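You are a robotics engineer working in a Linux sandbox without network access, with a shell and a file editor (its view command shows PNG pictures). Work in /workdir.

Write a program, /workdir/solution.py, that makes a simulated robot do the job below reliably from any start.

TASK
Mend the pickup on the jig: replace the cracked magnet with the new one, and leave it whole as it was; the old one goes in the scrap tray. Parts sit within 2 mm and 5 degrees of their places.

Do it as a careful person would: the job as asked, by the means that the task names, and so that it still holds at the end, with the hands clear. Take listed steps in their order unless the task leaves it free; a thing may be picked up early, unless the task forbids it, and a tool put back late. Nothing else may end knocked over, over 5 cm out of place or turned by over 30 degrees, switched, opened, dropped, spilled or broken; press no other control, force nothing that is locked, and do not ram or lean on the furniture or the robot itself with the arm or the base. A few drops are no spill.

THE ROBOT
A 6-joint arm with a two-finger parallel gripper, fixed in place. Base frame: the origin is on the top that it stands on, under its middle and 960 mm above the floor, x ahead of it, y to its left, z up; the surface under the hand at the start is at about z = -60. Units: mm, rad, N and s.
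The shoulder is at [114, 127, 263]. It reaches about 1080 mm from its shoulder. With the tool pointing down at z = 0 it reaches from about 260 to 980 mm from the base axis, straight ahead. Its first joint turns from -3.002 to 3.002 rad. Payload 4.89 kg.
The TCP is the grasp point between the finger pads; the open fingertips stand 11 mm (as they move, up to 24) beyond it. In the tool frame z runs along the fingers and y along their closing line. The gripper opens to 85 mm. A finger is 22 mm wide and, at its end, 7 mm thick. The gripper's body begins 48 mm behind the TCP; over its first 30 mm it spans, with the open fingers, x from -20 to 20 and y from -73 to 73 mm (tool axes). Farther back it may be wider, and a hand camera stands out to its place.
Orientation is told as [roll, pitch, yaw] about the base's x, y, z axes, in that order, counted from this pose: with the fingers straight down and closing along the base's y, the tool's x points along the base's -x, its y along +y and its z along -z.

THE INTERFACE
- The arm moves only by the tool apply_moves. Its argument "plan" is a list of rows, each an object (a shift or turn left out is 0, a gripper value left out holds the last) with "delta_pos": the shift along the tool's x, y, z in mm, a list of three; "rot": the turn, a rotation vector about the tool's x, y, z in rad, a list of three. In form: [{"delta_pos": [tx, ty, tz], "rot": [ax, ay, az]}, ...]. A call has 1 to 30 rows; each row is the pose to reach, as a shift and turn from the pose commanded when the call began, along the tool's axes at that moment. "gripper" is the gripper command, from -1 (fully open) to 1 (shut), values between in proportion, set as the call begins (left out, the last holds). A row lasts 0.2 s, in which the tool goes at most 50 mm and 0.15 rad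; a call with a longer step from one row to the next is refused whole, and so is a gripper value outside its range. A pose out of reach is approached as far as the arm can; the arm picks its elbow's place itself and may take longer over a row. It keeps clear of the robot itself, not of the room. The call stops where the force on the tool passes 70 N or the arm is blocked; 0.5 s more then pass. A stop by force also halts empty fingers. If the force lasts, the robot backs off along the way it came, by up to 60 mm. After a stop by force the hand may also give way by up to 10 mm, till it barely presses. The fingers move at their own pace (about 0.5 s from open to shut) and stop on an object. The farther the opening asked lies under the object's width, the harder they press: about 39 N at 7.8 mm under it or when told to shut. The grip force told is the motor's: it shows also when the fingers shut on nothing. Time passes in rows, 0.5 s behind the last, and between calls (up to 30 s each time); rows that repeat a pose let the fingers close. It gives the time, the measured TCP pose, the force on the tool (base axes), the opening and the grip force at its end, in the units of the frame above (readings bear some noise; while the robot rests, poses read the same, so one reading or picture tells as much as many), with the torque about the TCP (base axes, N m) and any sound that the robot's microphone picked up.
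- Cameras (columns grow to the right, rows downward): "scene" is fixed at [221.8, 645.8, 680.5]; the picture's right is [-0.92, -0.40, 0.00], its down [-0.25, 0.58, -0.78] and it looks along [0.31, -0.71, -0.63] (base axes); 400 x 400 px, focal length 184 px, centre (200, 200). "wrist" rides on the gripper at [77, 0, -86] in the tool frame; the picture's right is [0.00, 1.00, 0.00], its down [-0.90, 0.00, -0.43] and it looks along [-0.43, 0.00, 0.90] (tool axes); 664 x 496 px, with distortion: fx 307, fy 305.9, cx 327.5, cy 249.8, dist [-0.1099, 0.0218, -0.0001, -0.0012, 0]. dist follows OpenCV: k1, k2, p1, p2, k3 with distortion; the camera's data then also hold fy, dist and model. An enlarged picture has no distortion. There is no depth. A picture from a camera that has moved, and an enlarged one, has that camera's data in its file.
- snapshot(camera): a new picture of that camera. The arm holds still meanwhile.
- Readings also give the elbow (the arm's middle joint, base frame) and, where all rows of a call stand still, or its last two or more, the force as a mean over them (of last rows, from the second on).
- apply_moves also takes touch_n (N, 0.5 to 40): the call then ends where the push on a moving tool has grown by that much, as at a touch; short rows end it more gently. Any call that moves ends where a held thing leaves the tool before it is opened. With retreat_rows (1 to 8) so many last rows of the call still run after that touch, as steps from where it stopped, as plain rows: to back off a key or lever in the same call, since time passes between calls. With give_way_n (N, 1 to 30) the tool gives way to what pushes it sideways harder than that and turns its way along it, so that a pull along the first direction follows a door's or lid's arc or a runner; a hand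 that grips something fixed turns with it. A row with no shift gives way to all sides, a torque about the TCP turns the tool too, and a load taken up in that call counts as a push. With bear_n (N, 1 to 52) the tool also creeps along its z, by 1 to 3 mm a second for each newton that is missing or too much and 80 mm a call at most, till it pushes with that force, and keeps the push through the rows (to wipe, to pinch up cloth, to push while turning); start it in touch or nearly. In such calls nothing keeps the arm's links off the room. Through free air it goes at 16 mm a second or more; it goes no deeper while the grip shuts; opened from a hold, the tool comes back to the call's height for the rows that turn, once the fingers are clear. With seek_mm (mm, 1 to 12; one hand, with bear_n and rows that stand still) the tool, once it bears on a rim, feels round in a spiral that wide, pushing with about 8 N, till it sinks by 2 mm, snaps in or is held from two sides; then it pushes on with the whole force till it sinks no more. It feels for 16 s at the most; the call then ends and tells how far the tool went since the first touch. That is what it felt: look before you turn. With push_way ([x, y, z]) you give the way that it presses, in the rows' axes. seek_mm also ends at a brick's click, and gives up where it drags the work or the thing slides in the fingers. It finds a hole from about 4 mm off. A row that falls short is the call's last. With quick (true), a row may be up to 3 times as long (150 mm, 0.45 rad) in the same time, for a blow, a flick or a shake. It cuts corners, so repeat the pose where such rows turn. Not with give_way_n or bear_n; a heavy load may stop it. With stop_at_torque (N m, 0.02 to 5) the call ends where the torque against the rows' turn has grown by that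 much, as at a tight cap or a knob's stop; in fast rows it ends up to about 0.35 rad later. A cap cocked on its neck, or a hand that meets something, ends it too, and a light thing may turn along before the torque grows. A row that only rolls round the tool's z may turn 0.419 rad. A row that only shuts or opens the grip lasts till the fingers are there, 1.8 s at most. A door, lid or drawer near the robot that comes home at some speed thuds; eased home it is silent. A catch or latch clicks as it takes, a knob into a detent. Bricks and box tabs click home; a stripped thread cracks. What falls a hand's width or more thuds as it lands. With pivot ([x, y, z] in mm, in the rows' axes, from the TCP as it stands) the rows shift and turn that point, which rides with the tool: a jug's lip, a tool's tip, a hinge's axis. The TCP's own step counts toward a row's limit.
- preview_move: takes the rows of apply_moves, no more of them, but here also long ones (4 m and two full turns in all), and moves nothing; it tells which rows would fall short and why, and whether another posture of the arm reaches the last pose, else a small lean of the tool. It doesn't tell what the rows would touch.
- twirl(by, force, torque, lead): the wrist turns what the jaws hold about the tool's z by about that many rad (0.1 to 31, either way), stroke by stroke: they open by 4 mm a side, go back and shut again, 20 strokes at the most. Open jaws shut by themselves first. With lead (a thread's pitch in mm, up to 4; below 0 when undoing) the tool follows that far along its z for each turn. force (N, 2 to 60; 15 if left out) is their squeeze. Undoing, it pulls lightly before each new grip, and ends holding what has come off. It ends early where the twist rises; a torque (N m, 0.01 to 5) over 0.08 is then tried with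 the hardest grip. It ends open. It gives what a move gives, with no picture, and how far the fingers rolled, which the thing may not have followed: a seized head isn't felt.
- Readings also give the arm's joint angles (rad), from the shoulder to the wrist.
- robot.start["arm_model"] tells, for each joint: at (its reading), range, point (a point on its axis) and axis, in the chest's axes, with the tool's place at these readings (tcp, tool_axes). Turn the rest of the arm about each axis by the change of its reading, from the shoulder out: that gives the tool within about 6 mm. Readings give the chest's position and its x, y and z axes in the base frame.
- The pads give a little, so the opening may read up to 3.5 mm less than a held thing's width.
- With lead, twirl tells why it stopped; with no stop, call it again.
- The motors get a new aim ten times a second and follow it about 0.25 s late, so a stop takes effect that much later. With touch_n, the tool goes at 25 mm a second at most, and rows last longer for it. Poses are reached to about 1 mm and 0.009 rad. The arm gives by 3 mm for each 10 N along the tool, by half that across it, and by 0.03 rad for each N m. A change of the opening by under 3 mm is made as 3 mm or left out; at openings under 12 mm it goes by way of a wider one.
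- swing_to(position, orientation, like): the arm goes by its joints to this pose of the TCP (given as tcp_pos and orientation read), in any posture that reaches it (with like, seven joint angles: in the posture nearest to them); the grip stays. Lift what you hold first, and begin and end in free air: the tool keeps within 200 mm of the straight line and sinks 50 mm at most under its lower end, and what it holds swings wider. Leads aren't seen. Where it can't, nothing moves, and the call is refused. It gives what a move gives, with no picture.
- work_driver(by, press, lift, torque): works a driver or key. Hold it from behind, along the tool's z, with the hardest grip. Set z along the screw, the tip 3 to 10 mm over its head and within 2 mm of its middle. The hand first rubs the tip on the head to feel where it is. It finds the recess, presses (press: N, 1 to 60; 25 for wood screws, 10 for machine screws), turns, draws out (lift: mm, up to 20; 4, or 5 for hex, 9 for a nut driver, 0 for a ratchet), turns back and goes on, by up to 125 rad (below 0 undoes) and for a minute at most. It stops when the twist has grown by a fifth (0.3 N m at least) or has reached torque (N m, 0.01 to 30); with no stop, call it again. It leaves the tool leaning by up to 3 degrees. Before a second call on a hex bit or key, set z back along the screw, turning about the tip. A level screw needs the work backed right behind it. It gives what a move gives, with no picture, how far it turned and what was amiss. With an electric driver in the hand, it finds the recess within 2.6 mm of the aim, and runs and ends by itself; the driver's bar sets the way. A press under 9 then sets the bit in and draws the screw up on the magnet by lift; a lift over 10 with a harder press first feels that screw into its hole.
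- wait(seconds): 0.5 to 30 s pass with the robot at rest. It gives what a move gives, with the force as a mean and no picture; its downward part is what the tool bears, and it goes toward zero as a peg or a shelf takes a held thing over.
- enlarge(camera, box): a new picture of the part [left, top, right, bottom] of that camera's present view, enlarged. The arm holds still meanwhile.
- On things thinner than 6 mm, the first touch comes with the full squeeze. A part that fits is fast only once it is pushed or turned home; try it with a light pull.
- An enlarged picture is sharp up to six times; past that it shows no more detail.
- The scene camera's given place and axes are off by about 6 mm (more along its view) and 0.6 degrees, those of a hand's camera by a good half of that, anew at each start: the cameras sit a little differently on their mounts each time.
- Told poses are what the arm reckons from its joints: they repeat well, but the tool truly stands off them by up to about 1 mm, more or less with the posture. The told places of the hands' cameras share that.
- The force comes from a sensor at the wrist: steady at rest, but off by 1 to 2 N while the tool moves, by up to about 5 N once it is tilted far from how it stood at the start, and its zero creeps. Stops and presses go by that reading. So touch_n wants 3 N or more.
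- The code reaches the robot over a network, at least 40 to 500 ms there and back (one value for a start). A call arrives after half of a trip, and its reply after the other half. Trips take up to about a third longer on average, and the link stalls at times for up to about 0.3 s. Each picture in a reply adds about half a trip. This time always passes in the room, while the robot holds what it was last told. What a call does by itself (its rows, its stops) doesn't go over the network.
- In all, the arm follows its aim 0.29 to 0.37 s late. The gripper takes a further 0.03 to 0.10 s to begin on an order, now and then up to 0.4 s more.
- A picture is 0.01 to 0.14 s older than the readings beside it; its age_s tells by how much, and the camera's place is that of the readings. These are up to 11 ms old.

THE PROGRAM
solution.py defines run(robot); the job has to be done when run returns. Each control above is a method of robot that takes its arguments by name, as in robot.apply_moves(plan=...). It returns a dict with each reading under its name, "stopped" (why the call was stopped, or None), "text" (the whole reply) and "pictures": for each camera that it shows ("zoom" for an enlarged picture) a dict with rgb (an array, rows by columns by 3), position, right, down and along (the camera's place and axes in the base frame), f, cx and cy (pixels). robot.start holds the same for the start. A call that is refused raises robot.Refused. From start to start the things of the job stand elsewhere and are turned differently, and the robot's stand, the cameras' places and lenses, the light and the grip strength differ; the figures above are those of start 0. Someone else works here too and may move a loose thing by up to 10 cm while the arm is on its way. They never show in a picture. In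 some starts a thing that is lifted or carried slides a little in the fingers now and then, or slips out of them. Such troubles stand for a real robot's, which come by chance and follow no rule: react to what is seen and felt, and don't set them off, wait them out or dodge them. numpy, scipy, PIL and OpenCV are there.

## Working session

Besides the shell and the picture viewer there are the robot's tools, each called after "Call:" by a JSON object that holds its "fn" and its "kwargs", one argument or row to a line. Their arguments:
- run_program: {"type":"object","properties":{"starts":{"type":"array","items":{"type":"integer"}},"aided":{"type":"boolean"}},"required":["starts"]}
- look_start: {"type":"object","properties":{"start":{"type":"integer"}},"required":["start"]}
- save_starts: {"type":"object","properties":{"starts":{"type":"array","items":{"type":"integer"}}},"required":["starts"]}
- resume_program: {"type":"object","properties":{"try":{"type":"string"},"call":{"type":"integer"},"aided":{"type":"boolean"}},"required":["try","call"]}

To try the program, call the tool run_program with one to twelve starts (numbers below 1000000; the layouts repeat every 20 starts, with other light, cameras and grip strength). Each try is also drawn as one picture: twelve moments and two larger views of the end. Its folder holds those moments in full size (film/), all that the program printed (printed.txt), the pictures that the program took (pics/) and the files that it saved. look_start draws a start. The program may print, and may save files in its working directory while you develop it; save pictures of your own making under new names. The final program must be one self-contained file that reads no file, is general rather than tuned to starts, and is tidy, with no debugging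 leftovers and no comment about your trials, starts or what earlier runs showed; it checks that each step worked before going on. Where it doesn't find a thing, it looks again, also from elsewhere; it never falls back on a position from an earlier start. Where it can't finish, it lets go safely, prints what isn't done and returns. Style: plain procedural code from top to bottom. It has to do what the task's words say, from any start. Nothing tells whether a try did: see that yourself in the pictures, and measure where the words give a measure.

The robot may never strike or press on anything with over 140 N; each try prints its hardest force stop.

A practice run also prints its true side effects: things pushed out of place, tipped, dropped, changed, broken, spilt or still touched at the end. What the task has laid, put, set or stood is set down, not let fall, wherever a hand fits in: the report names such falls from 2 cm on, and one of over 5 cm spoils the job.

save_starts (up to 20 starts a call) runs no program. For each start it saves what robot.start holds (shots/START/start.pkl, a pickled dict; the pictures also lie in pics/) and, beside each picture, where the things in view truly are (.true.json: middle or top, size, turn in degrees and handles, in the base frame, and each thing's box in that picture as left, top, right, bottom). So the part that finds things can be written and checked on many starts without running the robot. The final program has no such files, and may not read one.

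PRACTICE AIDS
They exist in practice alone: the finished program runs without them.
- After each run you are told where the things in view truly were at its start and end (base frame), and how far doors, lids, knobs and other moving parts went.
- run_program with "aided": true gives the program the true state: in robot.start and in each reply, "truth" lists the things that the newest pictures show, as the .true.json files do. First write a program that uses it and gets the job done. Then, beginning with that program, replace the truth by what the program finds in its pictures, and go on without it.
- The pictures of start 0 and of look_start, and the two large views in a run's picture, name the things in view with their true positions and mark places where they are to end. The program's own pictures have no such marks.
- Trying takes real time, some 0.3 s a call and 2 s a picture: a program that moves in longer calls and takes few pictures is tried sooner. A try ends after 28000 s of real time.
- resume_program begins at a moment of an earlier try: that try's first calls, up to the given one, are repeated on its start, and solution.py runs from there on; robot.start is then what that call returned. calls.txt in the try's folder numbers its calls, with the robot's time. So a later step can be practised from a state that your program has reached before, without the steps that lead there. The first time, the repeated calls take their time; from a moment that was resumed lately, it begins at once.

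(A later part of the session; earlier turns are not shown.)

Call:
{"fn": "run_program", "kwargs": {
  "starts": [10,11,12,13,14,15,16,17,18,19],
  "aided": true
}}

```text
start 10: the program ran to its end; ended at 8 s after 6 calls; force stops 0; side effects: none; picture: runs/011_start10/film.png
truly, at the start (base frame, mm): new magnet middle [570.0, 298.0, -57.0], turned 45.0 degrees; pickup cover middle [605.0, 210.0, -30.0], turned 180.0 degrees; hum scrap top [434.0, 227.0, -56.0], turned 152.0 degrees; pickup chart middle [705.0, 82.0, -32.0], turned 180.0 degrees; sponge middle [590.0, -50.0, -44.0]; rewound cream pickup middle [751.0, -63.0, -51.0], turned 174.0 degrees; magnet rest middle [755.0, 250.0, -53.0], turned 180.0 degrees; scrap tray middle [434.0, 227.0, -46.0], turned 152.0 degrees; maple offcut middle [410.0, -70.0, -50.0], turned 180.0 degrees; open tin of wax middle [530.0, -190.0, -52.0], turned 180.0 degrees; solder reel middle [860.0, -140.0, -45.0], turned 180.0 degrees
truly, at the end (base frame, mm): new magnet middle [570.0, 298.0, -57.0], turned 45.0 degrees; pickup cover middle [605.0, 210.0, -30.0], turned 180.0 degrees; hum scrap top [434.0, 227.0, -56.0], turned 152.0 degrees; scrap tray middle [434.0, 227.0, -46.0], turned 152.0 degrees; magnet rest middle [755.0, 250.0, -53.0], turned 180.0 degrees; pickup chart middle [705.0, 82.0, -32.0], turned 180.0 degrees; maple offcut middle [410.0, -70.0, -50.0], turned 180.0 degrees; rewound cream pickup middle [751.0, -63.0, -51.0], turned 174.0 degrees
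truly, parts that move: tone knob turns from 0 (shut) to 280 (open) degrees: 140 at the start, 140 to 140 on the way, 140 at the end
{'name': 'new magnet', 'centre': [570.0, 298.0, -57.0], 'size': [57.0, 12.0, 5.0], 'yaw': 45.0, 'tilt': 0, 'foot_top_z': [-60.0, -55.0]}

start 11: the program ran to its end; ended at 9 s after 6 calls; force stops 0; side effects: none; picture: runs/011_start11/film.png
truly, at the start (base frame, mm): new magnet middle [757.0, 314.0, -57.0], turned 52.0 degrees; pickup cover middle [755.0, 210.0, -30.0], turned 180.0 degrees; hum scrap top [531.0, 166.0, -56.0], turned -148.0 degrees; maple offcut middle [560.0, -70.0, -50.0], turned 180.0 degrees; masking tape middle [560.0, -290.0, -47.0], turned 180.0 degrees; open tin of wax middle [680.0, -190.0, -52.0], turned 180.0 degrees; sponge middle [740.0, -50.0, -44.0]; scrap tray middle [531.0, 166.0, -46.0], turned -148.0 degrees
truly, at the end (base frame, mm): new magnet middle [757.0, 314.0, -57.0], turned 52.0 degrees; pickup cover middle [755.0, 210.0, -30.0], turned 180.0 degrees; hum scrap top [531.0, 166.0, -56.0], turned -148.0 degrees; magnet rest middle [905.0, 250.0, -53.0], turned 180.0 degrees; pickup chart middle [855.0, 81.0, -32.0], turned 180.0 degrees; scrap tray middle [531.0, 166.0, -46.0], turned -148.0 degrees; sponge middle [740.0, -50.0, -44.0]; rewound cream pickup middle [901.0, -63.0, -51.0], turned 174.0 degrees; maple offcut middle [560.0, -70.0, -50.0], turned 180.0 degrees
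truly, parts that move: tone knob turns from 0 (shut) to 280 (open) degrees: 140 at the start, 140 to 140 on the way, 140 at the end
{'name': 'new magnet', 'centre': [757.0, 314.0, -57.0], 'size': [57.0, 12.0, 5.0], 'yaw': 52.0, 'tilt': 0, 'foot_top_z': [-60.0, -55.0]}

start 12: the program ran to its end; ended at 8 s after 6 calls; force stops 0; side effects: none; picture: runs/011_start12/film.png
truly, at the start (base frame, mm): new magnet middle [555.0, -19.0, -57.0], turned 97.0 degrees; pickup cover middle [705.0, 60.0, -30.0], turned 180.0 degrees; hum scrap top [455.0, 94.0, -56.0], turned -167.0 degrees; scrap tray middle [455.0, 94.0, -46.0], turned -167.0 degrees
truly, at the end (base frame, mm): new magnet middle [555.0, -19.0, -57.0], turned 97.0 degrees; pickup cover middle [705.0, 60.0, -30.0], turned 180.0 degrees; hum scrap top [455.0, 94.0, -56.0], turned -167.0 degrees; scrap tray middle [455.0, 94.0, -46.0], turned -167.0 degrees; maple offcut middle [510.0, -220.0, -50.0], turned 180.0 degrees; sponge middle [690.0, -200.0, -44.0]; pickup chart middle [805.0, -69.0, -32.0], turned 180.0 degrees; magnet rest middle [855.0, 100.0, -53.0], turned 180.0 degrees; open tin of wax middle [630.0, -340.0, -52.0], turned 180.0 degrees; rewound cream pickup middle [851.0, -213.0, -51.0], turned 174.0 degrees; masking tape middle [510.0, -440.0, -47.0], turned 180.0 degrees
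truly, parts that move: tone knob turns from 0 (shut) to 280 (open) degrees: 140 at the start, 140 to 140 on the way, 140 at the end
{'name': 'new magnet', 'centre': [555.0, -19.0, -57.0], 'size': [57.0, 12.0, 5.0], 'yaw': 97.0, 'tilt': 0, 'foot_top_z': [-60.0, -55.0]}

start 13: the program ran to its end; ended at 8 s after 6 calls; force stops 0; side effects: none; picture: runs/011_start13/film.png
truly, at the start (base frame, mm): pickup cover middle [655.0, 110.0, -30.0], turned 180.0 degrees; hum scrap top [498.0, 158.0, -56.0], turned 166.0 degrees; maple offcut middle [460.0, -170.0, -50.0], turned 180.0 degrees; sponge middle [640.0, -150.0, -44.0]; open tin of wax middle [580.0, -290.0, -52.0], turned 180.0 degrees; masking tape middle [460.0, -390.0, -47.0], turned 180.0 degrees; pickup chart middle [755.0, -18.0, -32.0], turned 180.0 degrees; scrap tray middle [498.0, 158.0, -46.0], turned 166.0 degrees; rewound cream pickup middle [801.0, -163.0, -51.0], turned 174.0 degrees
truly, at the end (base frame, mm): new magnet middle [777.0, 95.0, -57.0], turned -125.0 degrees; pickup cover middle [655.0, 110.0, -30.0], turned 180.0 degrees; hum scrap top [498.0, 158.0, -56.0], turned 166.0 degrees; magnet rest middle [805.0, 150.0, -53.0], turned 180.0 degrees; pickup chart middle [755.0, -18.0, -32.0], turned 180.0 degrees; rewound cream pickup middle [801.0, -163.0, -51.0], turned 174.0 degrees; sponge middle [640.0, -150.0, -44.0]; scrap tray middle [498.0, 158.0, -46.0], turned 166.0 degrees; guitar body middle [1175.0, 140.0, -31.0], turned -167.0 degrees; solder reel middle [910.0, -240.0, -45.0], turned 180.0 degrees; maple offcut middle [460.0, -170.0, -50.0], turned 180.0 degrees; open tin of wax middle [580.0, -290.0, -52.0], turned 180.0 degrees
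truly, parts that move: tone knob turns from 0 (shut) to 280 (open) degrees: 140 at the start, 140 to 140 on the way, 140 at the end
{'name': 'new magnet', 'centre': [777.0, 95.0, -57.0], 'size': [57.0, 12.0, 5.0], 'yaw': -125.0, 'tilt': 0, 'foot_top_z': [-60.0, -55.0]}

start 14: the program ran to its end; ended at 9 s after 6 calls; force stops 0; side effects: none; picture: runs/011_start14/film.png
truly, at the start (base frame, mm): new magnet middle [869.0, 153.0, -57.0], turned 101.0 degrees; pickup cover middle [655.0, 60.0, -30.0], turned 180.0 degrees; hum scrap top [492.0, 53.0, -56.0], turned 178.0 degrees; scrap tray middle [492.0, 53.0, -46.0], turned 178.0 degrees; magnet rest middle [805.0, 100.0, -53.0], turned 180.0 degrees; pickup chart middle [755.0, -69.0, -32.0], turned 180.0 degrees; sponge middle [640.0, -200.0, -44.0]
truly, at the end (base frame, mm): new magnet middle [869.0, 153.0, -57.0], turned 101.0 degrees; pickup cover middle [655.0, 60.0, -30.0], turned 180.0 degrees; hum scrap top [492.0, 53.0, -56.0], turned 178.0 degrees; magnet rest middle [805.0, 100.0, -53.0], turned 180.0 degrees; pickup chart middle [755.0, -69.0, -32.0], turned 180.0 degrees; tone knob middle [1063.0, -43.0, -4.0], turned to 140.0 degrees (shut 0.0, open 280.0); guitar body middle [1175.0, 89.0, -31.0], turned -168.0 degrees; volume knob middle [1102.0, -31.0, -4.0], turned to 140.0 degrees (shut 0.0, open 280.0); rewound cream pickup middle [801.0, -213.0, -51.0], turned 174.0 degrees; scrap tray middle [492.0, 53.0, -46.0], turned 178.0 degrees; sponge middle [640.0, -200.0, -44.0]
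truly, parts that move: tone knob turns from 0 (shut) to 280 (open) degrees: 140 at the start, 140 to 140 on the way, 140 at the end; volume knob turns from 0 (shut) to 280 (open) degrees: 140 at the start, 140 to 140 on the way, 140 at the end
{'name': 'new magnet', 'centre': [869.0, 153.0, -57.0], 'size': [57.0, 12.0, 5.0], 'yaw': 101.0, 'tilt': 0, 'foot_top_z': [-60.0, -55.0]}

start 15: the program ran to its end; ended at 7 s after 6 calls; force stops 0; side effects: none; picture: runs/011_start15/film.png
truly, at the start (base frame, mm): new magnet middle [613.0, 194.0, -57.0], turned -70.0 degrees; pickup cover middle [555.0, 110.0, -30.0], turned 180.0 degrees; hum scrap top [372.0, 66.0, -56.0], turned 173.0 degrees; maple offcut middle [360.0, -170.0, -50.0], turned 180.0 degrees; sponge middle [540.0, -150.0, -44.0]; open tin of wax middle [480.0, -290.0, -52.0], turned 180.0 degrees; scrap tray middle [372.0, 66.0, -46.0], turned 173.0 degrees; masking tape middle [360.0, -390.0, -47.0], turned 180.0 degrees; pickup chart middle [655.0, -18.0, -32.0], turned 180.0 degrees; rewound cream pickup middle [701.0, -163.0, -51.0], turned 174.0 degrees
truly, at the end (base frame, mm): new magnet middle [613.0, 194.0, -57.0], turned -70.0 degrees; pickup cover middle [555.0, 110.0, -30.0], turned 180.0 degrees; hum scrap top [372.0, 66.0, -56.0], turned 173.0 degrees; magnet rest middle [705.0, 150.0, -53.0], turned 180.0 degrees; pickup chart middle [655.0, -18.0, -32.0], turned 180.0 degrees; scrap tray middle [372.0, 66.0, -46.0], turned 173.0 degrees; sponge middle [540.0, -150.0, -44.0]; guitar body middle [1075.0, 140.0, -31.0], turned -167.0 degrees
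truly, parts that move: tone knob turns from 0 (shut) to 280 (open) degrees: 140 at the start, 140 to 140 on the way, 140 at the end
{'name': 'new magnet', 'centre': [613.0, 194.0, -57.0], 'size': [57.0, 12.0, 5.0], 'yaw': -70.0, 'tilt': 0, 'foot_top_z': [-60.0, -55.0]}

start 16: the program ran to its end; ended at 7 s after 6 calls; force stops 0; side effects: none; picture: runs/011_start16/film.png
truly, at the start (base frame, mm): new magnet middle [627.0, 207.0, -57.0], turned 167.0 degrees; pickup cover middle [705.0, 110.0, -30.0], turned 180.0 degrees; hum scrap top [487.0, -4.0, -56.0], turned -145.0 degrees; scrap tray middle [487.0, -4.0, -46.0], turned -145.0 degrees; maple offcut middle [510.0, -170.0, -50.0], turned 180.0 degrees; sponge middle [690.0, -150.0, -44.0]; open tin of wax middle [630.0, -290.0, -52.0], turned 180.0 degrees; pickup chart middle [805.0, -18.0, -32.0], turned 180.0 degrees; masking tape middle [510.0, -390.0, -47.0], turned 180.0 degrees
truly, at the end (base frame, mm): new magnet middle [627.0, 207.0, -57.0], turned 167.0 degrees; pickup cover middle [705.0, 110.0, -30.0], turned 180.0 degrees; hum scrap top [487.0, -4.0, -56.0], turned -145.0 degrees; magnet rest middle [855.0, 150.0, -53.0], turned 180.0 degrees; scrap tray middle [487.0, -4.0, -46.0], turned -145.0 degrees; pickup chart middle [805.0, -18.0, -32.0], turned 180.0 degrees; sponge middle [690.0, -150.0, -44.0]; maple offcut middle [510.0, -170.0, -50.0], turned 180.0 degrees
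truly, parts that move: tone knob turns from 0 (shut) to 280 (open) degrees: 140 at the start, 140 to 140 on the way, 140 at the end
{'name': 'new magnet', 'centre': [627.0, 207.0, -57.0], 'size': [57.0, 12.0, 5.0], 'yaw': 167.0, 'tilt': 0, 'foot_top_z': [-60.0, -55.0]}

start 17: the program ran to its end; ended at 9 s after 6 calls; force stops 0; side effects: none; picture: runs/011_start17/film.png
truly, at the start (base frame, mm): new magnet middle [685.0, 125.0, -54.0], turned -116.0 degrees; pickup cover middle [755.0, 110.0, -30.0], turned 180.0 degrees; hum scrap top [497.0, 141.0, -56.0], turned -178.0 degrees; scrap tray middle [497.0, 141.0, -46.0], turned -178.0 degrees; maple offcut middle [560.0, -170.0, -50.0], turned 180.0 degrees; sponge middle [740.0, -150.0, -44.0]; pickup chart middle [855.0, -19.0, -32.0], turned 180.0 degrees
truly, at the end (base frame, mm): new magnet middle [685.0, 125.0, -54.0], turned -116.0 degrees; pickup cover middle [755.0, 110.0, -30.0], turned 180.0 degrees; hum scrap top [497.0, 141.0, -56.0], turned -178.0 degrees; scrap tray middle [497.0, 141.0, -46.0], turned -178.0 degrees; pickup chart middle [855.0, -19.0, -32.0], turned 180.0 degrees; magnet rest middle [905.0, 150.0, -53.0], turned 180.0 degrees; sponge middle [740.0, -150.0, -44.0]; maple offcut middle [560.0, -170.0, -50.0], turned 180.0 degrees; rewound cream pickup middle [901.0, -163.0, -51.0], turned 174.0 degrees; open tin of wax middle [680.0, -290.0, -52.0], turned 180.0 degrees
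truly, parts that move: tone knob turns from 0 (shut) to 280 (open) degrees: 140 at the start, 140 to 140 on the way, 140 at the end
{'name': 'new magnet', 'centre': [685.0, 125.0, -54.0], 'size': [57.0, 12.0, 5.0], 'yaw': -116.0, 'tilt': 14, 'foot_top_z': [-60.0, -47.0]}

start 18: the program ran to its end; ended at 7 s after 6 calls; force stops 0; side effects: none; picture: runs/011_start18/film.png
truly, at the start (base frame, mm): new magnet middle [784.0, 188.0, -57.0], turned 141.0 degrees; pickup cover middle [655.0, 210.0, -30.0], turned 180.0 degrees; hum scrap top [518.0, 112.0, -56.0], turned 159.0 degrees; scrap tray middle [518.0, 112.0, -46.0], turned 159.0 degrees
truly, at the end (base frame, mm): new magnet middle [784.0, 188.0, -57.0], turned 141.0 degrees; pickup cover middle [655.0, 210.0, -30.0], turned 180.0 degrees; hum scrap top [518.0, 112.0, -56.0], turned 159.0 degrees; magnet rest middle [805.0, 250.0, -53.0], turned 180.0 degrees; pickup chart middle [755.0, 81.0, -32.0], turned 180.0 degrees; rewound cream pickup middle [801.0, -63.0, -51.0], turned 174.0 degrees; scrap tray middle [518.0, 112.0, -46.0], turned 159.0 degrees; sponge middle [640.0, -50.0, -44.0]; guitar body middle [1175.0, 239.0, -31.0], turned -168.0 degrees; solder reel middle [910.0, -141.0, -45.0], turned 180.0 degrees; maple offcut middle [460.0, -70.0, -50.0], turned 180.0 degrees; open tin of wax middle [580.0, -190.0, -52.0], turned 180.0 degrees
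truly, parts that move: tone knob turns from 0 (shut) to 280 (open) degrees: 140 at the start, 140 to 140 on the way, 140 at the end
{'name': 'new magnet', 'centre': [784.0, 188.0, -57.0], 'size': [57.0, 12.0, 5.0], 'yaw': 141.0, 'tilt': 0, 'foot_top_z': [-60.0, -55.0]}

start 19: the program ran to its end; ended at 9 s after 6 calls; force stops 0; side effects: none; picture: runs/011_start19/film.png
truly, at the start (base frame, mm): new magnet middle [741.0, 153.0, -57.0], turned -33.0 degrees; pickup cover middle [705.0, 60.0, -30.0], turned 180.0 degrees; hum scrap top [495.0, -32.0, -56.0], turned -154.0 degrees; maple offcut middle [510.0, -220.0, -50.0], turned 180.0 degrees; masking tape middle [510.0, -440.0, -47.0], turned 180.0 degrees; open tin of wax middle [630.0, -340.0, -52.0], turned 180.0 degrees; scrap tray middle [495.0, -32.0, -46.0], turned -154.0 degrees; sponge middle [690.0, -200.0, -44.0]
truly, at the end (base frame, mm): new magnet middle [741.0, 153.0, -57.0], turned -33.0 degrees; pickup cover middle [705.0, 60.0, -30.0], turned 180.0 degrees; hum scrap top [495.0, -32.0, -56.0], turned -154.0 degrees; magnet rest middle [855.0, 100.0, -53.0], turned 180.0 degrees; pickup chart middle [805.0, -68.0, -32.0], turned 180.0 degrees; scrap tray middle [495.0, -32.0, -46.0], turned -154.0 degrees; sponge middle [690.0, -200.0, -44.0]; rewound cream pickup middle [851.0, -213.0, -51.0], turned 174.0 degrees; maple offcut middle [510.0, -220.0, -50.0], turned 180.0 degrees
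truly, parts that move: tone knob turns from 0 (shut) to 280 (open) degrees: 140 at the start, 140 to 140 on the way, 140 at the end
{'name': 'new magnet', 'centre': [741.0, 153.0, -57.0], 'size': [57.0, 12.0, 5.0], 'yaw': -33.0, 'tilt': 0, 'foot_top_z': [-60.0, -55.0]}
```

```bash
cd /workdir; ls runs/010_start0/pics/*.png; python3 - <<'E'
import cv2,glob,numpy as np
A=[];B=[]
for s in range(20):
    d=f'runs/01{s//10}_start{s}/pics/'
    w=sorted(glob.glob(d+'*wrist.png'))
    im=cv2.imread(w[2])[90:390,60:604]; im=cv2.resize(im,(400,220),interpolation=cv2.INTER_AREA); cv2.putText(im,str(s),(3,16),0,0.6,(0,255,255),2); A.append(im)
    im=cv2.resize(cv2.imread(glob.glob(d+'*zoom.png')[0]),(320,240),interpolation=cv2.INTER_AREA); cv2.putText(im,str(s),(3,16),0,0.6,(0,255,255),2); B.append(im)
cv2.imwrite('m.png',np.vstack([np.hstack(A[i:i+4]) for i in range(0,20,4)]))
cv2.imwrite('m2.png',np.vstack([np.hstack(B[i:i+5]) for i in range(0,20,5)]))
E
```

```text
runs/010_start0/pics/000_scene.png
runs/010_start0/pics/000_wrist.png
runs/010_start0/pics/002_wrist.png
runs/010_start0/pics/005_wrist.png
runs/010_start0/pics/007_zoom.png
```

View /workdir/m.png

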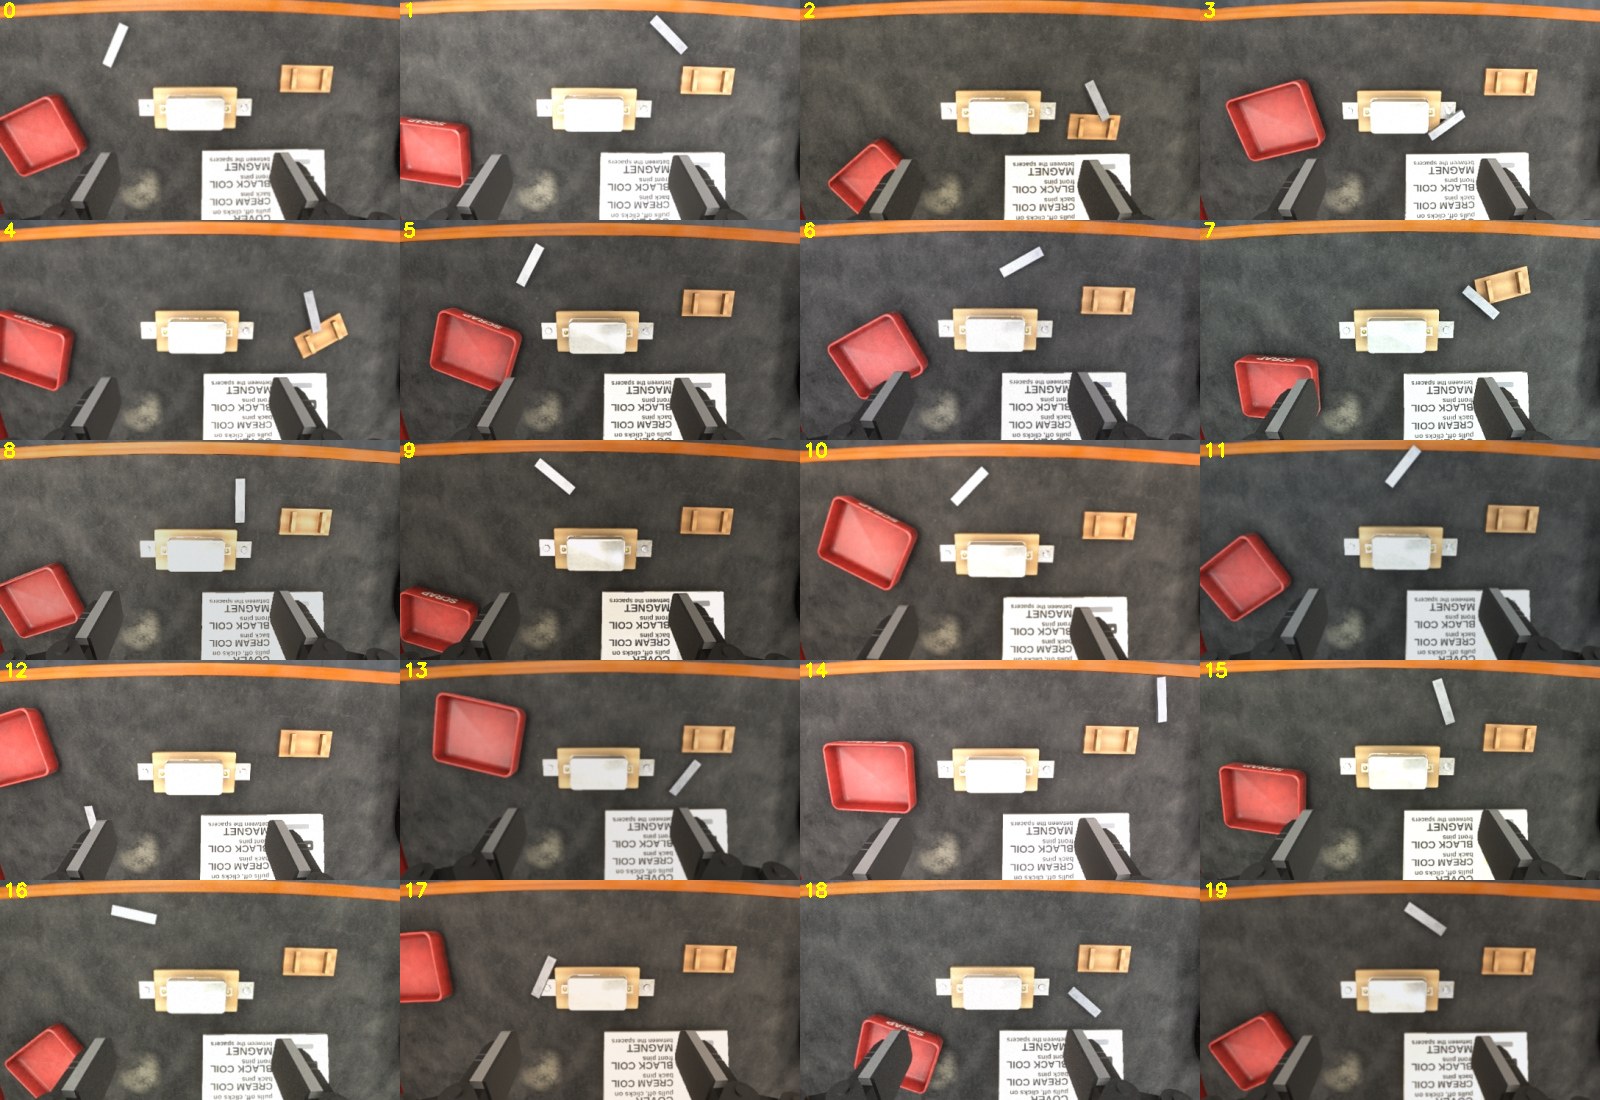

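View /workdir/m2.png

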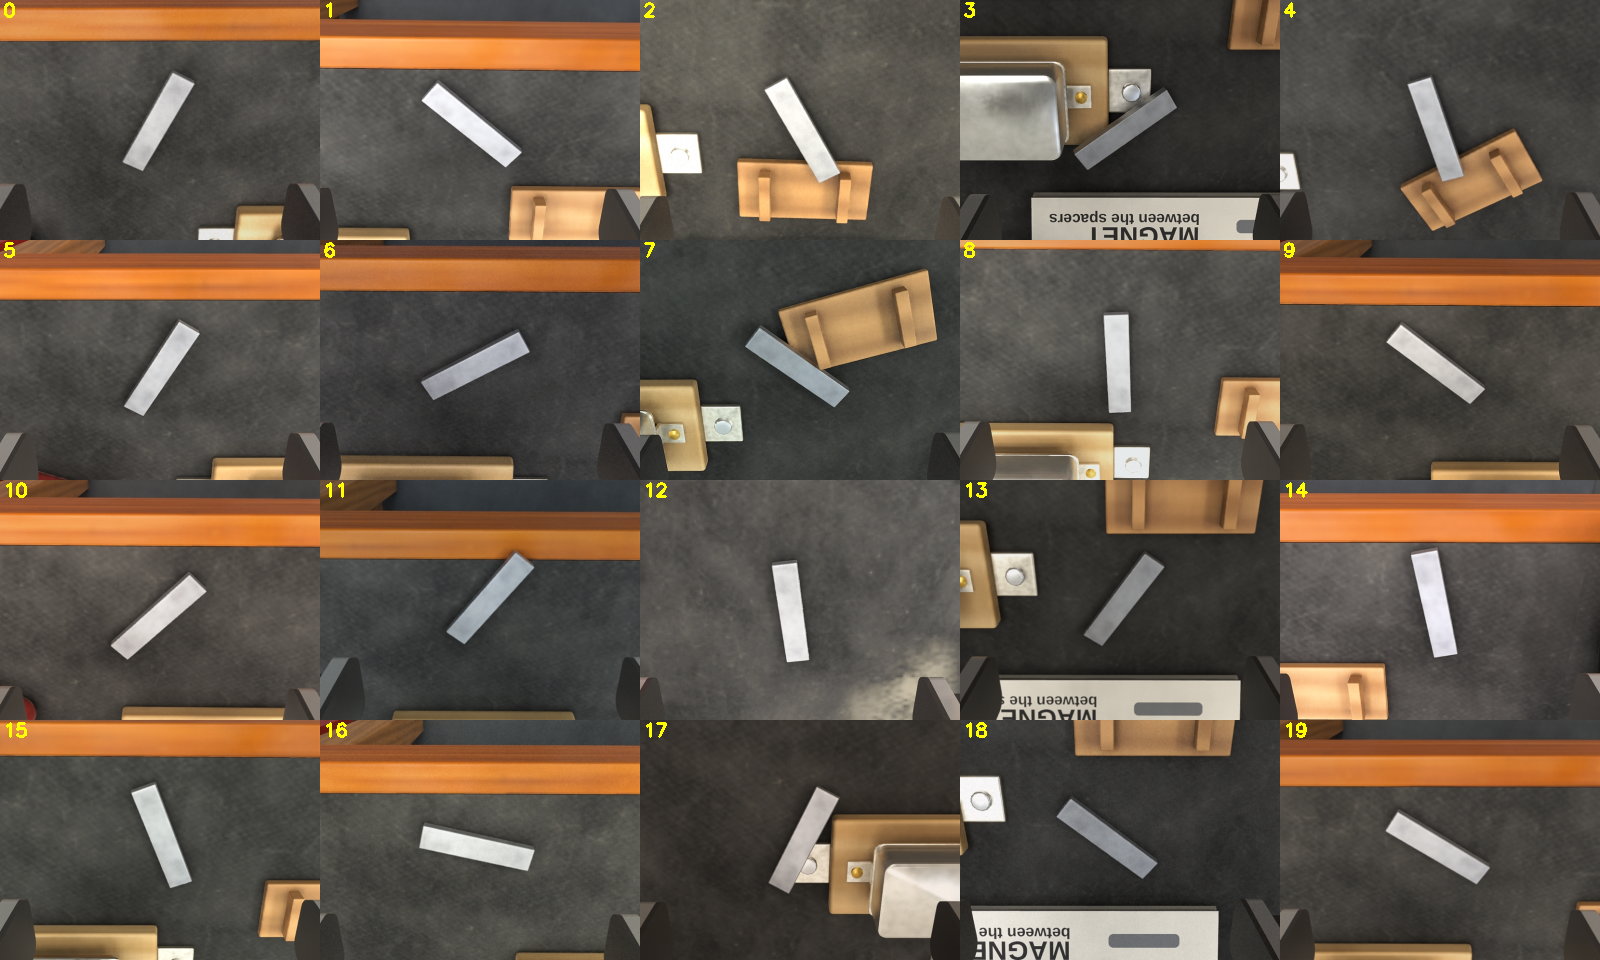

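```bash
cd /workdir; mkdir -p src; cat > src/a_head.py <<'E'
"""Replace the cracked magnet of the humbucker pickup on the jig.

The cover and the two coils are lifted off and parked on the bench, the cracked magnet goes in the scrap
tray, the new one goes between the spacers, and the coils and the cover are put back. All places come
from edge models fitted to pictures of the hand camera; touch tells whether a part has gone home.
Poses are 4 x 4 matrices in the base frame, in mm. A part's frame lies in the middle of its underside,
with x along its length.
"""
import cv2
import numpy as np
from scipy.spatial.transform import Rotation

E
cat > src/c_geom.py <<'E'
# ---------------------------------------------------------------- poses

def pose(x=0.0, y=0.0, z=0.0, rx=0.0, ry=0.0, rz=0.0):
    matrix = np.eye(4)
    matrix[:3, :3] = Rotation.from_rotvec([rx, ry, rz]).as_matrix()
    matrix[:3, 3] = x, y, z
    return matrix


def six(matrix):
    """The shift and rotation vector of a pose."""
    return np.r_[matrix[:3, 3], Rotation.from_matrix(matrix[:3, :3]).as_rotvec()]


def inv(matrix):
    return np.linalg.inv(matrix)


def carry(matrix, points):
    return np.asarray(points, float) @ matrix[:3, :3].T + matrix[:3, 3]


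def yaw_of(matrix):
    return np.arctan2(matrix[1, 0], matrix[0, 0])


def tilt_of(matrix):
    return np.arccos(np.clip(abs(matrix[2, 2]), 0.0, 1.0))


def wrap(angle, period=np.pi):
    return (angle + period / 2) % period - period / 2


def levelled(matrix, z=None):
    return pose(matrix[0, 3], matrix[1, 3], matrix[2, 3] if z is None else z, rz=yaw_of(matrix))


def raised(matrix, height):
    return pose(z=height) @ matrix


# ---------------------------------------------------------------- pictures

def as_view(picture):
    """A picture with its told camera pose and its lens."""
    camera = np.eye(4)
    axes = np.array([picture["right"], picture["down"], picture["along"]], float).T
    camera[:3, :3] = Rotation.from_matrix(axes).as_matrix()
    camera[:3, 3] = picture["position"]
    return {"rgb": cv2.GaussianBlur(np.asarray(picture["rgb"], np.float32), (0, 0), 0.8), "told": camera,
            "f": np.array([picture["f"], picture.get("fy", picture["f"])]),
            "centre": np.array([picture["cx"], picture["cy"]]),
            "dist": np.array(picture.get("dist", np.zeros(5)), float)}


def project(view, camera, points):
    """Pixels and depths of base-frame points."""
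    local = (points - camera[:3, 3]) @ camera[:3, :3]
    depth = np.maximum(local[..., 2], 1.0)
    x, y = local[..., 0] / depth, local[..., 1] / depth
    k1, k2, p1, p2, k3 = view["dist"]
    r2 = np.minimum(x * x + y * y, 4.0)
    radial = 1 + r2 * (k1 + r2 * (k2 + r2 * k3))
    bent = np.stack([x * radial + 2 * p1 * x * y + p2 * (r2 + 2 * x * x),
                     y * radial + p1 * (r2 + 2 * y * y) + 2 * p2 * x * y], -1)
    return bent * view["f"] + view["centre"], depth


def sample(view, pixels):
    """Colours at a 2-D array of pixels; NaN outside the picture."""
    return cv2.remap(view["rgb"], pixels.astype(np.float32), None, cv2.INTER_LINEAR,
                     borderMode=cv2.BORDER_CONSTANT, borderValue=(np.nan,) * 3)

E
cat > dv.py <<'E'
import json,glob,cv2,numpy as np
def loadpic(f):
    p=json.load(open(f[:-4]+'.json')); p['rgb']=cv2.imread(f)[:,:,::-1].copy(); return p
def tile(ims,cols,out='m.png',sc=1):
    h=max(i.shape[0] for i in ims); w=max(i.shape[1] for i in ims); L=[]
    for i in ims:
        c=np.zeros((h,w,3),np.uint8); c[:i.shape[0],:i.shape[1]]=i; L.append(c)
    while len(L)%cols: L.append(L[0]*0)
    m=np.vstack([np.hstack(L[i:i+cols]) for i in range(0,len(L),cols)])
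    if sc!=1: m=cv2.resize(m,None,fx=sc,fy=sc,interpolation=cv2.INTER_AREA)
    cv2.imwrite(out,m)
E
cat > geo1.py <<'E'
exec(open('src/a_head.py').read()); exec(open('src/c_geom.py').read())
from dv import *
from scipy.optimize import least_squares
fs=sorted(glob.glob('runs/007_start0/pics/*zoom.png'))[-8:]
V=[as_view(loadpic(f)) for f in fs]
J=pose(555,160,-60)
def ortho(v,z,cam=None,res=0.125,hx=80,hy=35):
    X,Y=np.meshgrid(np.arange(-hx,hx,res),np.arange(-hy,hy,res))
    P=carry(J,np.stack([X,Y,X*0+z],-1))
    im=np.nan_to_num(sample(v,project(v,v['told'] if cam is None else cam,P)[0])).astype(np.uint8)[:,:,::-1].copy()
    for x in range(-hx,hx,10): cv2.line(im,(int((x+hx)/res),0),(int((x+hx)/res),im.shape[0]),(0,255,0),1)
    for y in range(-30,31,10): cv2.line(im,(0,int((y+hy)/res)),(im.shape[1],int((y+hy)/res)),(0,255,0),1)
    return im
if __name__=='__main__':
    tile([ortho(V[0],26),ortho(V[2],26),ortho(V[3],26)],1,sc=0.8)
E
python3 geo1.py
```

```text
(no output)
```

View /workdir/m.png

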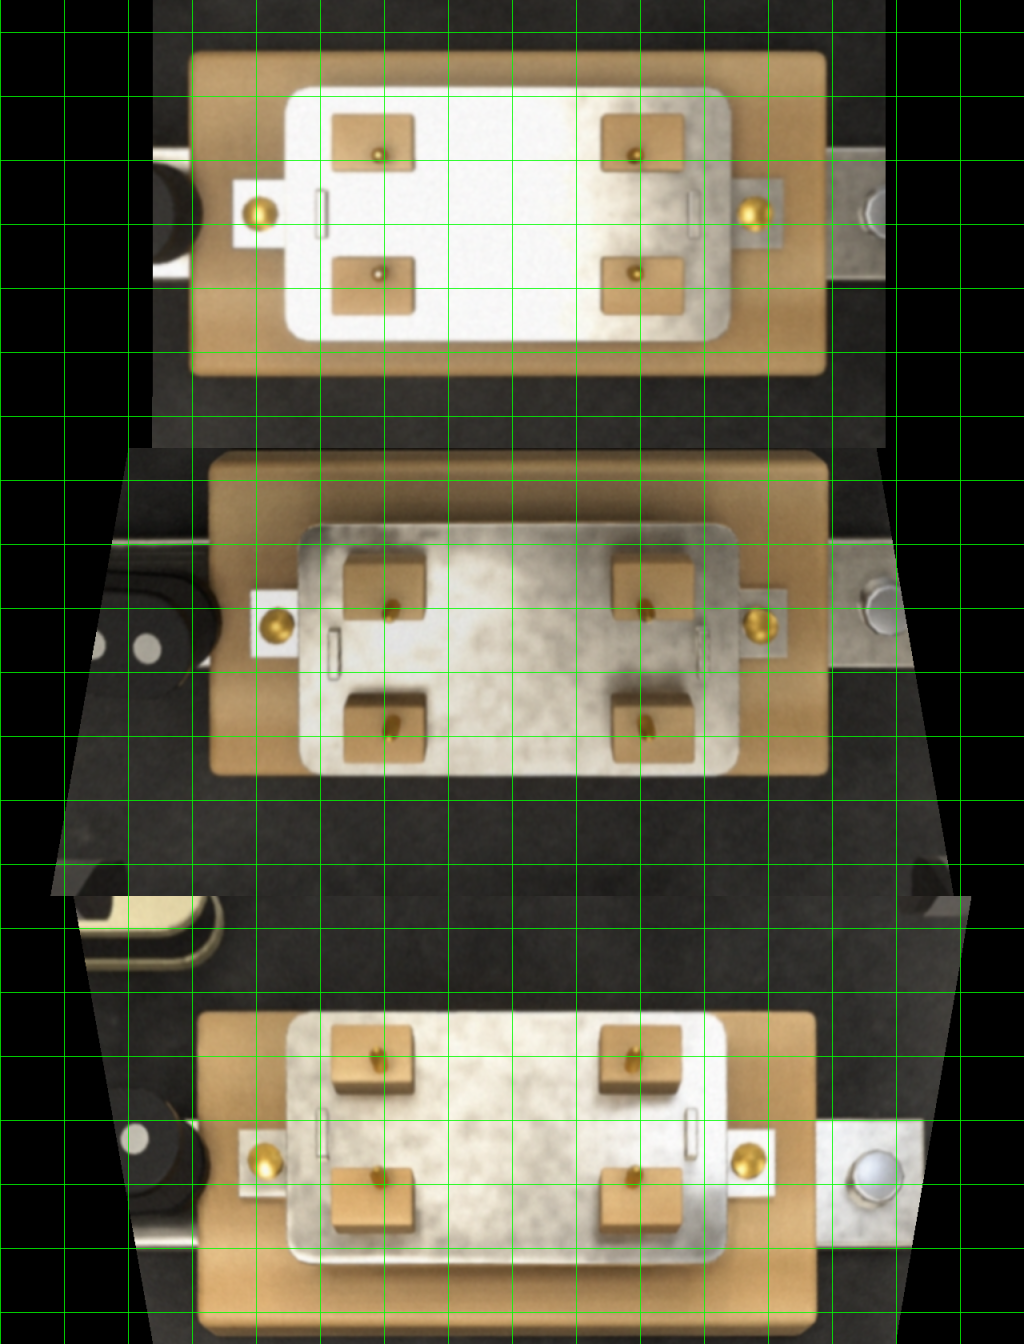

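```bash
cd /workdir; cat > src/d_edge.py <<'E'
# ---------------------------------------------------------------- edge models and their fitting

WARM, LIGHT, DARK, ANY = range(4)   # how the inside of an edge differs from its outside
FAR, BOTH, NEAR = -1, 0, 1          # on which side of the thing, seen from the camera, an edge shows


def outline(length, width, z, cue, side=BOTH, corner=0.0, bevel=0.0, at=(0.0, 0.0), step=2.0):
    """Edge samples round a level rectangle, as rows of point, outward normal, bevel radius, cue, side."""
    a, b = length / 2 - corner, width / 2 - corner
    rows = []
    for nx, ny, out, half in ((1, 0, a, b), (0, 1, b, a), (-1, 0, a, b), (0, -1, b, a)):
        half -= 0.0 if corner else 1.0
        if half > 0.5:
            for s in np.linspace(-half, half, max(3, int(2 * half / step) + 1)):
                rows.append((nx * (out + corner) - ny * s, ny * (out + corner) + nx * s, nx, ny))
    count = 4 * int(round(corner * np.pi / 2 / step))
    for angle in (np.arange(count) + 0.5) * 2 * np.pi / max(count, 1):
        nx, ny = np.cos(angle), np.sin(angle)
        rows.append((np.sign(nx) * a + corner * nx, np.sign(ny) * b + corner * ny, nx, ny))
    return np.array([(at[0] + x - bevel * nx, at[1] + y - bevel * ny, z - bevel, nx, ny, bevel, cue, side)
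                     for x, y, nx, ny in rows])


def find_edges(view, camera, thing, edges, reach):
    """Look across each edge sample, `reach` mm either way, for the step in colour that it stands for."""
    points = carry(thing, edges[:, :3])
    normals = edges[:, 3:5] @ thing[:3, :2].T
    facing = np.sign(np.sum(normals * (camera[:3, 3] - points), 1))
    pixels, depth = project(view, camera, points)
    along = project(view, camera, points + 0.5 * np.cross(thing[:3, 2], normals))[0] - pixels
    across = along[:, ::-1] * [1, -1] / np.maximum(np.linalg.norm(along, axis=1, keepdims=True), 1e-9)
    across *= np.sign(np.sum(across * (project(view, camera, points + 0.5 * normals)[0] - pixels), 1))[:, None]
    scale = view["f"][0] / depth
    pixels = pixels + across * (edges[:, 5] * scale)[:, None]
    half = int(np.clip(reach * np.median(scale) / 0.75, 3, 80))
    offsets = np.arange(-half - 2, half + 3) * 0.75
    lines = pixels[:, None] + offsets[:, None] * across[:, None]
    profile = np.mean([sample(view, lines + s * along[:, None]) for s in (-1.0, 0.0, 1.0)], 0)
    drop = profile[:, :-4] - profile[:, 4:]
    cues = np.stack([drop[..., 0] - drop[..., 2], drop.mean(2), -drop.mean(2), np.sqrt((drop ** 2).mean(2))])
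    step = cues[edges[:, 6].astype(int), np.arange(len(edges))]
    shown = np.isfinite(step).all(1) & (edges[:, 7] * facing >= 0)
    step = np.nan_to_num(step)
    peak = (step[:, 1:-1] >= step[:, :-2]) & (step[:, 1:-1] >= step[:, 2:])
    nearness = np.exp(-0.7 * (offsets[3:-3] / offsets[-3]) ** 2)
    best = np.argmax(peak * np.sqrt(np.maximum(step[:, 1:-1], 0)) * nearness, 1) + 1
    before, top, after = (step[np.arange(len(edges)), best + k] for k in (-1, 0, 1))
    shift = offsets[best + 2] + 0.375 * np.clip((after - before) / np.maximum(2 * top - before - after, 1e-6), -1, 1)
    weight = peak[np.arange(len(edges)), best - 1] * np.clip((top - 4.0) / 12.0, 0.0, 1.0)
    return {"edges": edges[shown], "pixel": (pixels + shift[:, None] * across)[shown], "across": across[shown],
            "scale": scale[shown], "weight": weight[shown]}


def edge_gaps(view, camera, thing, found):
    """How far, in mm, the model's edges lie outside those found."""
    pixels = project(view, camera, carry(thing, found["edges"][:, :3]))[0]
    return np.sum((pixels - found["pixel"]) * found["across"], 1) / found["scale"] + found["edges"][:, 5]


def fit_edges(edges, views, stage, slack, reaches):
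    """Fit parameters that begin at zero and may stray by about `slack`.

    stage(parameters, index) gives the camera's pose and the thing's pose for one view. Returns the
    parameters and, for each view, the share of the edge samples that were found where the model has them.
    """
    slack = np.asarray(slack, float)
    values = np.zeros(len(slack))
    for reach in reaches:
        found = [find_edges(view, *stage(values, i), edges, reach) for i, view in enumerate(views)]

        def gaps(trial):
            return np.concatenate([edge_gaps(view, *stage(trial, i), found[i]) for i, view in enumerate(views)])

        weight = np.concatenate([f["weight"] for f in found])
        gap = gaps(values)
        slope = np.stack([(gaps(values + 1e-3 * row) - gap) * 1e3 for row in np.diag(slack)], 1)
        change = np.zeros(len(slack))
        for spread in reach * np.array([0.5, 0.35, 0.25, 0.18, 0.15, 0.15]):
            trust = weight / (1 + ((gap + slope @ change) / spread) ** 2) ** 2 / (0.15 + spread) ** 2
            change = -np.linalg.solve(slope.T @ (slope * trust[:, None]) + np.eye(len(slack)),
                                      slope.T @ (trust * gap) + values / slack)
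        values = values + change * slack
    shares = []
    for i, view in enumerate(views):
        close = np.abs(edge_gaps(view, *stage(values, i), found[i])) < 0.2 + 0.5 / found[i]["scale"]
        shares.append(np.sum(close & (found[i]["weight"] > 0.2)) / max(len(close), 0.25 * len(edges)))
    return values, np.array(shares)

E
cat >> dv.py <<'E'
def overlay(G,view,cam,thing,edges,reach=0.8,txt=None):
    f=G['find_edges'](view,cam,thing,edges,reach); g=G['edge_gaps'](view,cam,thing,f)
    im=np.clip(view['rgb'],0,255).astype(np.uint8)[:,:,::-1].copy()
    m=f['pixel']+f['across']*(g*f['scale'])[:,None]
    for q,gg,w in zip(m,g,f['weight']):
        cv2.circle(im,(int(q[0]*8),int(q[1]*8)),10,(0,255,0) if abs(gg)<0.25 and w>0.2 else (0,0,255),-1,cv2.LINE_AA,3)
    if txt: cv2.putText(im,txt,(3,18),0,0.6,(0,255,255),2)
    return im
E
cat > geo2.py <<'E'
for n in ['a_head','c_geom','d_edge']: exec(open(f'src/{n}.py').read())
from dv import *
from scipy.optimize import least_squares
np.set_printoptions(precision=3,suppress=True,linewidth=170)
fs=sorted(glob.glob('runs/007_start0/pics/*zoom.png'))[-8:]
V=[as_view(loadpic(f)) for f in fs]
names='wl ww wz wb sx sy sl sw sz pl pw pz kx kz kr'.split()
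g0=np.array([107,55,12,1.0, 21,11.1,13,9,26, 71,41,21, 41.5,13,2.9])
def model(g,ref=None):
    wl,ww,wz,wb,sx,sy,sl,sw,sz,pl,pw,pz,kx,kz,kr=g
    E=[outline(wl,ww,wz,WARM,FAR,bevel=wb,step=wl/40.5), outline(wl,ww,0,WARM,NEAR,bevel=0,step=wl/40.5)]
    for a in(-1,1):
        for b in (-1,1):
            E+= [outline(sl,sw,sz,WARM,FAR,at=(a*sx,b*sy),step=sl/8.7),outline(sl,sw,sz,LIGHT,NEAR,at=(a*sx,b*sy),step=sl/8.7)]
    E.append(outline(pl,pw,pz,ANY,BOTH,corner=4,step=2.1))
    for a in (-1,1):
        E.append(outline(2*kr,2*kr,kz,WARM,FAR,corner=kr,at=(a*kx,0),step=kr/3))
    return E
def ids(g): 
    E=model(g); return np.c_[np.vstack(E),np.arange(sum(map(len,E))),np.concatenate([[i]*len(e) for i,e in enumerate(E)])]
J0=pose(555,160,-60)
x=np.r_[g0,np.zeros(6+4+6*len(V))]
def st(x,i): return V[i]['told']@pose(*x[15:21])@pose(*x[25+6*i:31+6*i]), J0@pose(x[21],x[22],x[23],rz=x[24])
sig=np.r_[np.ones(15)*3,[4]*3,[.01]*3,1,1,.01,.003,np.tile([.3,.3,.3,.001,.001,.001],len(V))]
x0=x.copy()
for reach in [5,3,2,1.2,0.8,0.6,0.6]:
    E=ids(x[:15]); F=[find_edges(v,*st(x,i),E,reach) for i,v in enumerate(V)]
    def res(y,F=F):
        try:
            E2=ids(y[:15]); assert len(E2)==len(E)
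        except AssertionError: E2=E
        r=[]
        for i,v in enumerate(V):
            f=dict(F[i]); f['edges']=E2[F[i]['edges'][:,8].astype(int)]
            g=edge_gaps(v,*st(y,i),f); s=reach*0.15
            r.append(f['weight']*np.sign(g)*np.sqrt(np.log1p((g/s)**2)))
        return np.r_[np.concatenate(r),(y-x0)/sig]
    x=least_squares(res,x,x_scale=sig,max_nfev=8).x
print(dict(zip(names,x[:15].round(2).tolist()))); print('mount',x[15:21],'jig',x[21:25]); print(x[25:].reshape(-1,6))
for i in range(len(V)):
    g=edge_gaps(V[i],*st(x,i),F[i]); print(i,[round(float(np.median(g[F[i]['edges'][:,9]==k])),2) if (F[i]['edges'][:,9]==k).any() else None for k in range(13)])
tile([overlay(globals(),V[i],*st(x,i),ids(x[:15])) for i in [1,3,4,6]],2)
E
time python3 geo2.py
```

```text
{'wl': 108.94, 'ww': 55.53, 'wz': 7.6, 'wb': 0.53, 'sx': 21.34, 'sy': 11.31, 'sl': 12.64, 'sw': 8.95, 'sz': 23.99, 'pl': 71.63, 'pw': 41.06, 'pz': 19.28, 'kx': 41.65, 'kz': 10.8, 'kr': 2.85}
mount [ 0.168 -0.37   0.57  -0.002  0.005 -0.   ] jig [ 0.236 -0.359  0.001  0.   ]
[[-0.086  0.566  0.309 -0.002  0.    -0.   ]
 [-0.041 -0.317  0.392 -0.001 -0.    -0.   ]
 [-0.139  0.135  0.203  0.    -0.001 -0.   ]
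 [ 0.124  0.282  0.039  0.001  0.     0.   ]
 [ 0.183 -0.292 -0.255  0.003  0.    -0.   ]
 [-0.017 -0.649 -0.94   0.001  0.     0.001]
 [-0.027  0.259  0.063  0.     0.001  0.   ]
 [ 0.004  0.014  0.192 -0.002 -0.001 -0.   ]]
0 [-0.04, None, 0.0, 0.44, -0.01, 0.44, 0.0, 0.42, -0.04, 0.44, 0.07, 0.04, -0.05]
1 [-0.01, None, -0.08, 0.06, -0.11, 0.2, -0.02, 0.12, -0.05, 0.23, -0.04, 0.02, 0.01]
2 [-0.01, -0.01, -0.02, 0.13, -0.0, 0.07, -0.04, 0.04, 0.02, 0.02, -0.05, 0.02, -0.04]
3 [0.02, -0.01, 0.04, -0.09, 0.01, -0.07, 0.04, -0.01, -0.01, 0.01, -0.04, -0.01, -0.06]
4 [0.03, -0.03, -0.07, -0.05, -0.07, -0.01, -0.05, -0.12, -0.05, 0.0, -0.04, 0.05, 0.03]
5 [-0.02, None, -0.04, 0.17, -0.04, 0.27, -0.06, 0.16, -0.06, 0.17, 0.04, -0.07, 0.47]
6 [-0.03, -0.0, -0.01, 0.0, -0.02, -0.01, 0.01, -0.04, -0.04, -0.01, -0.01, -0.1, -0.05]
7 [-0.02, -0.04, -0.04, 0.03, -0.01, 0.02, -0.01, 0.03, 0.01, -0.01, -0.05, -0.0, -0.01]
real	0m21.026s
user	0m20.132s
sys	0m0.181s
```

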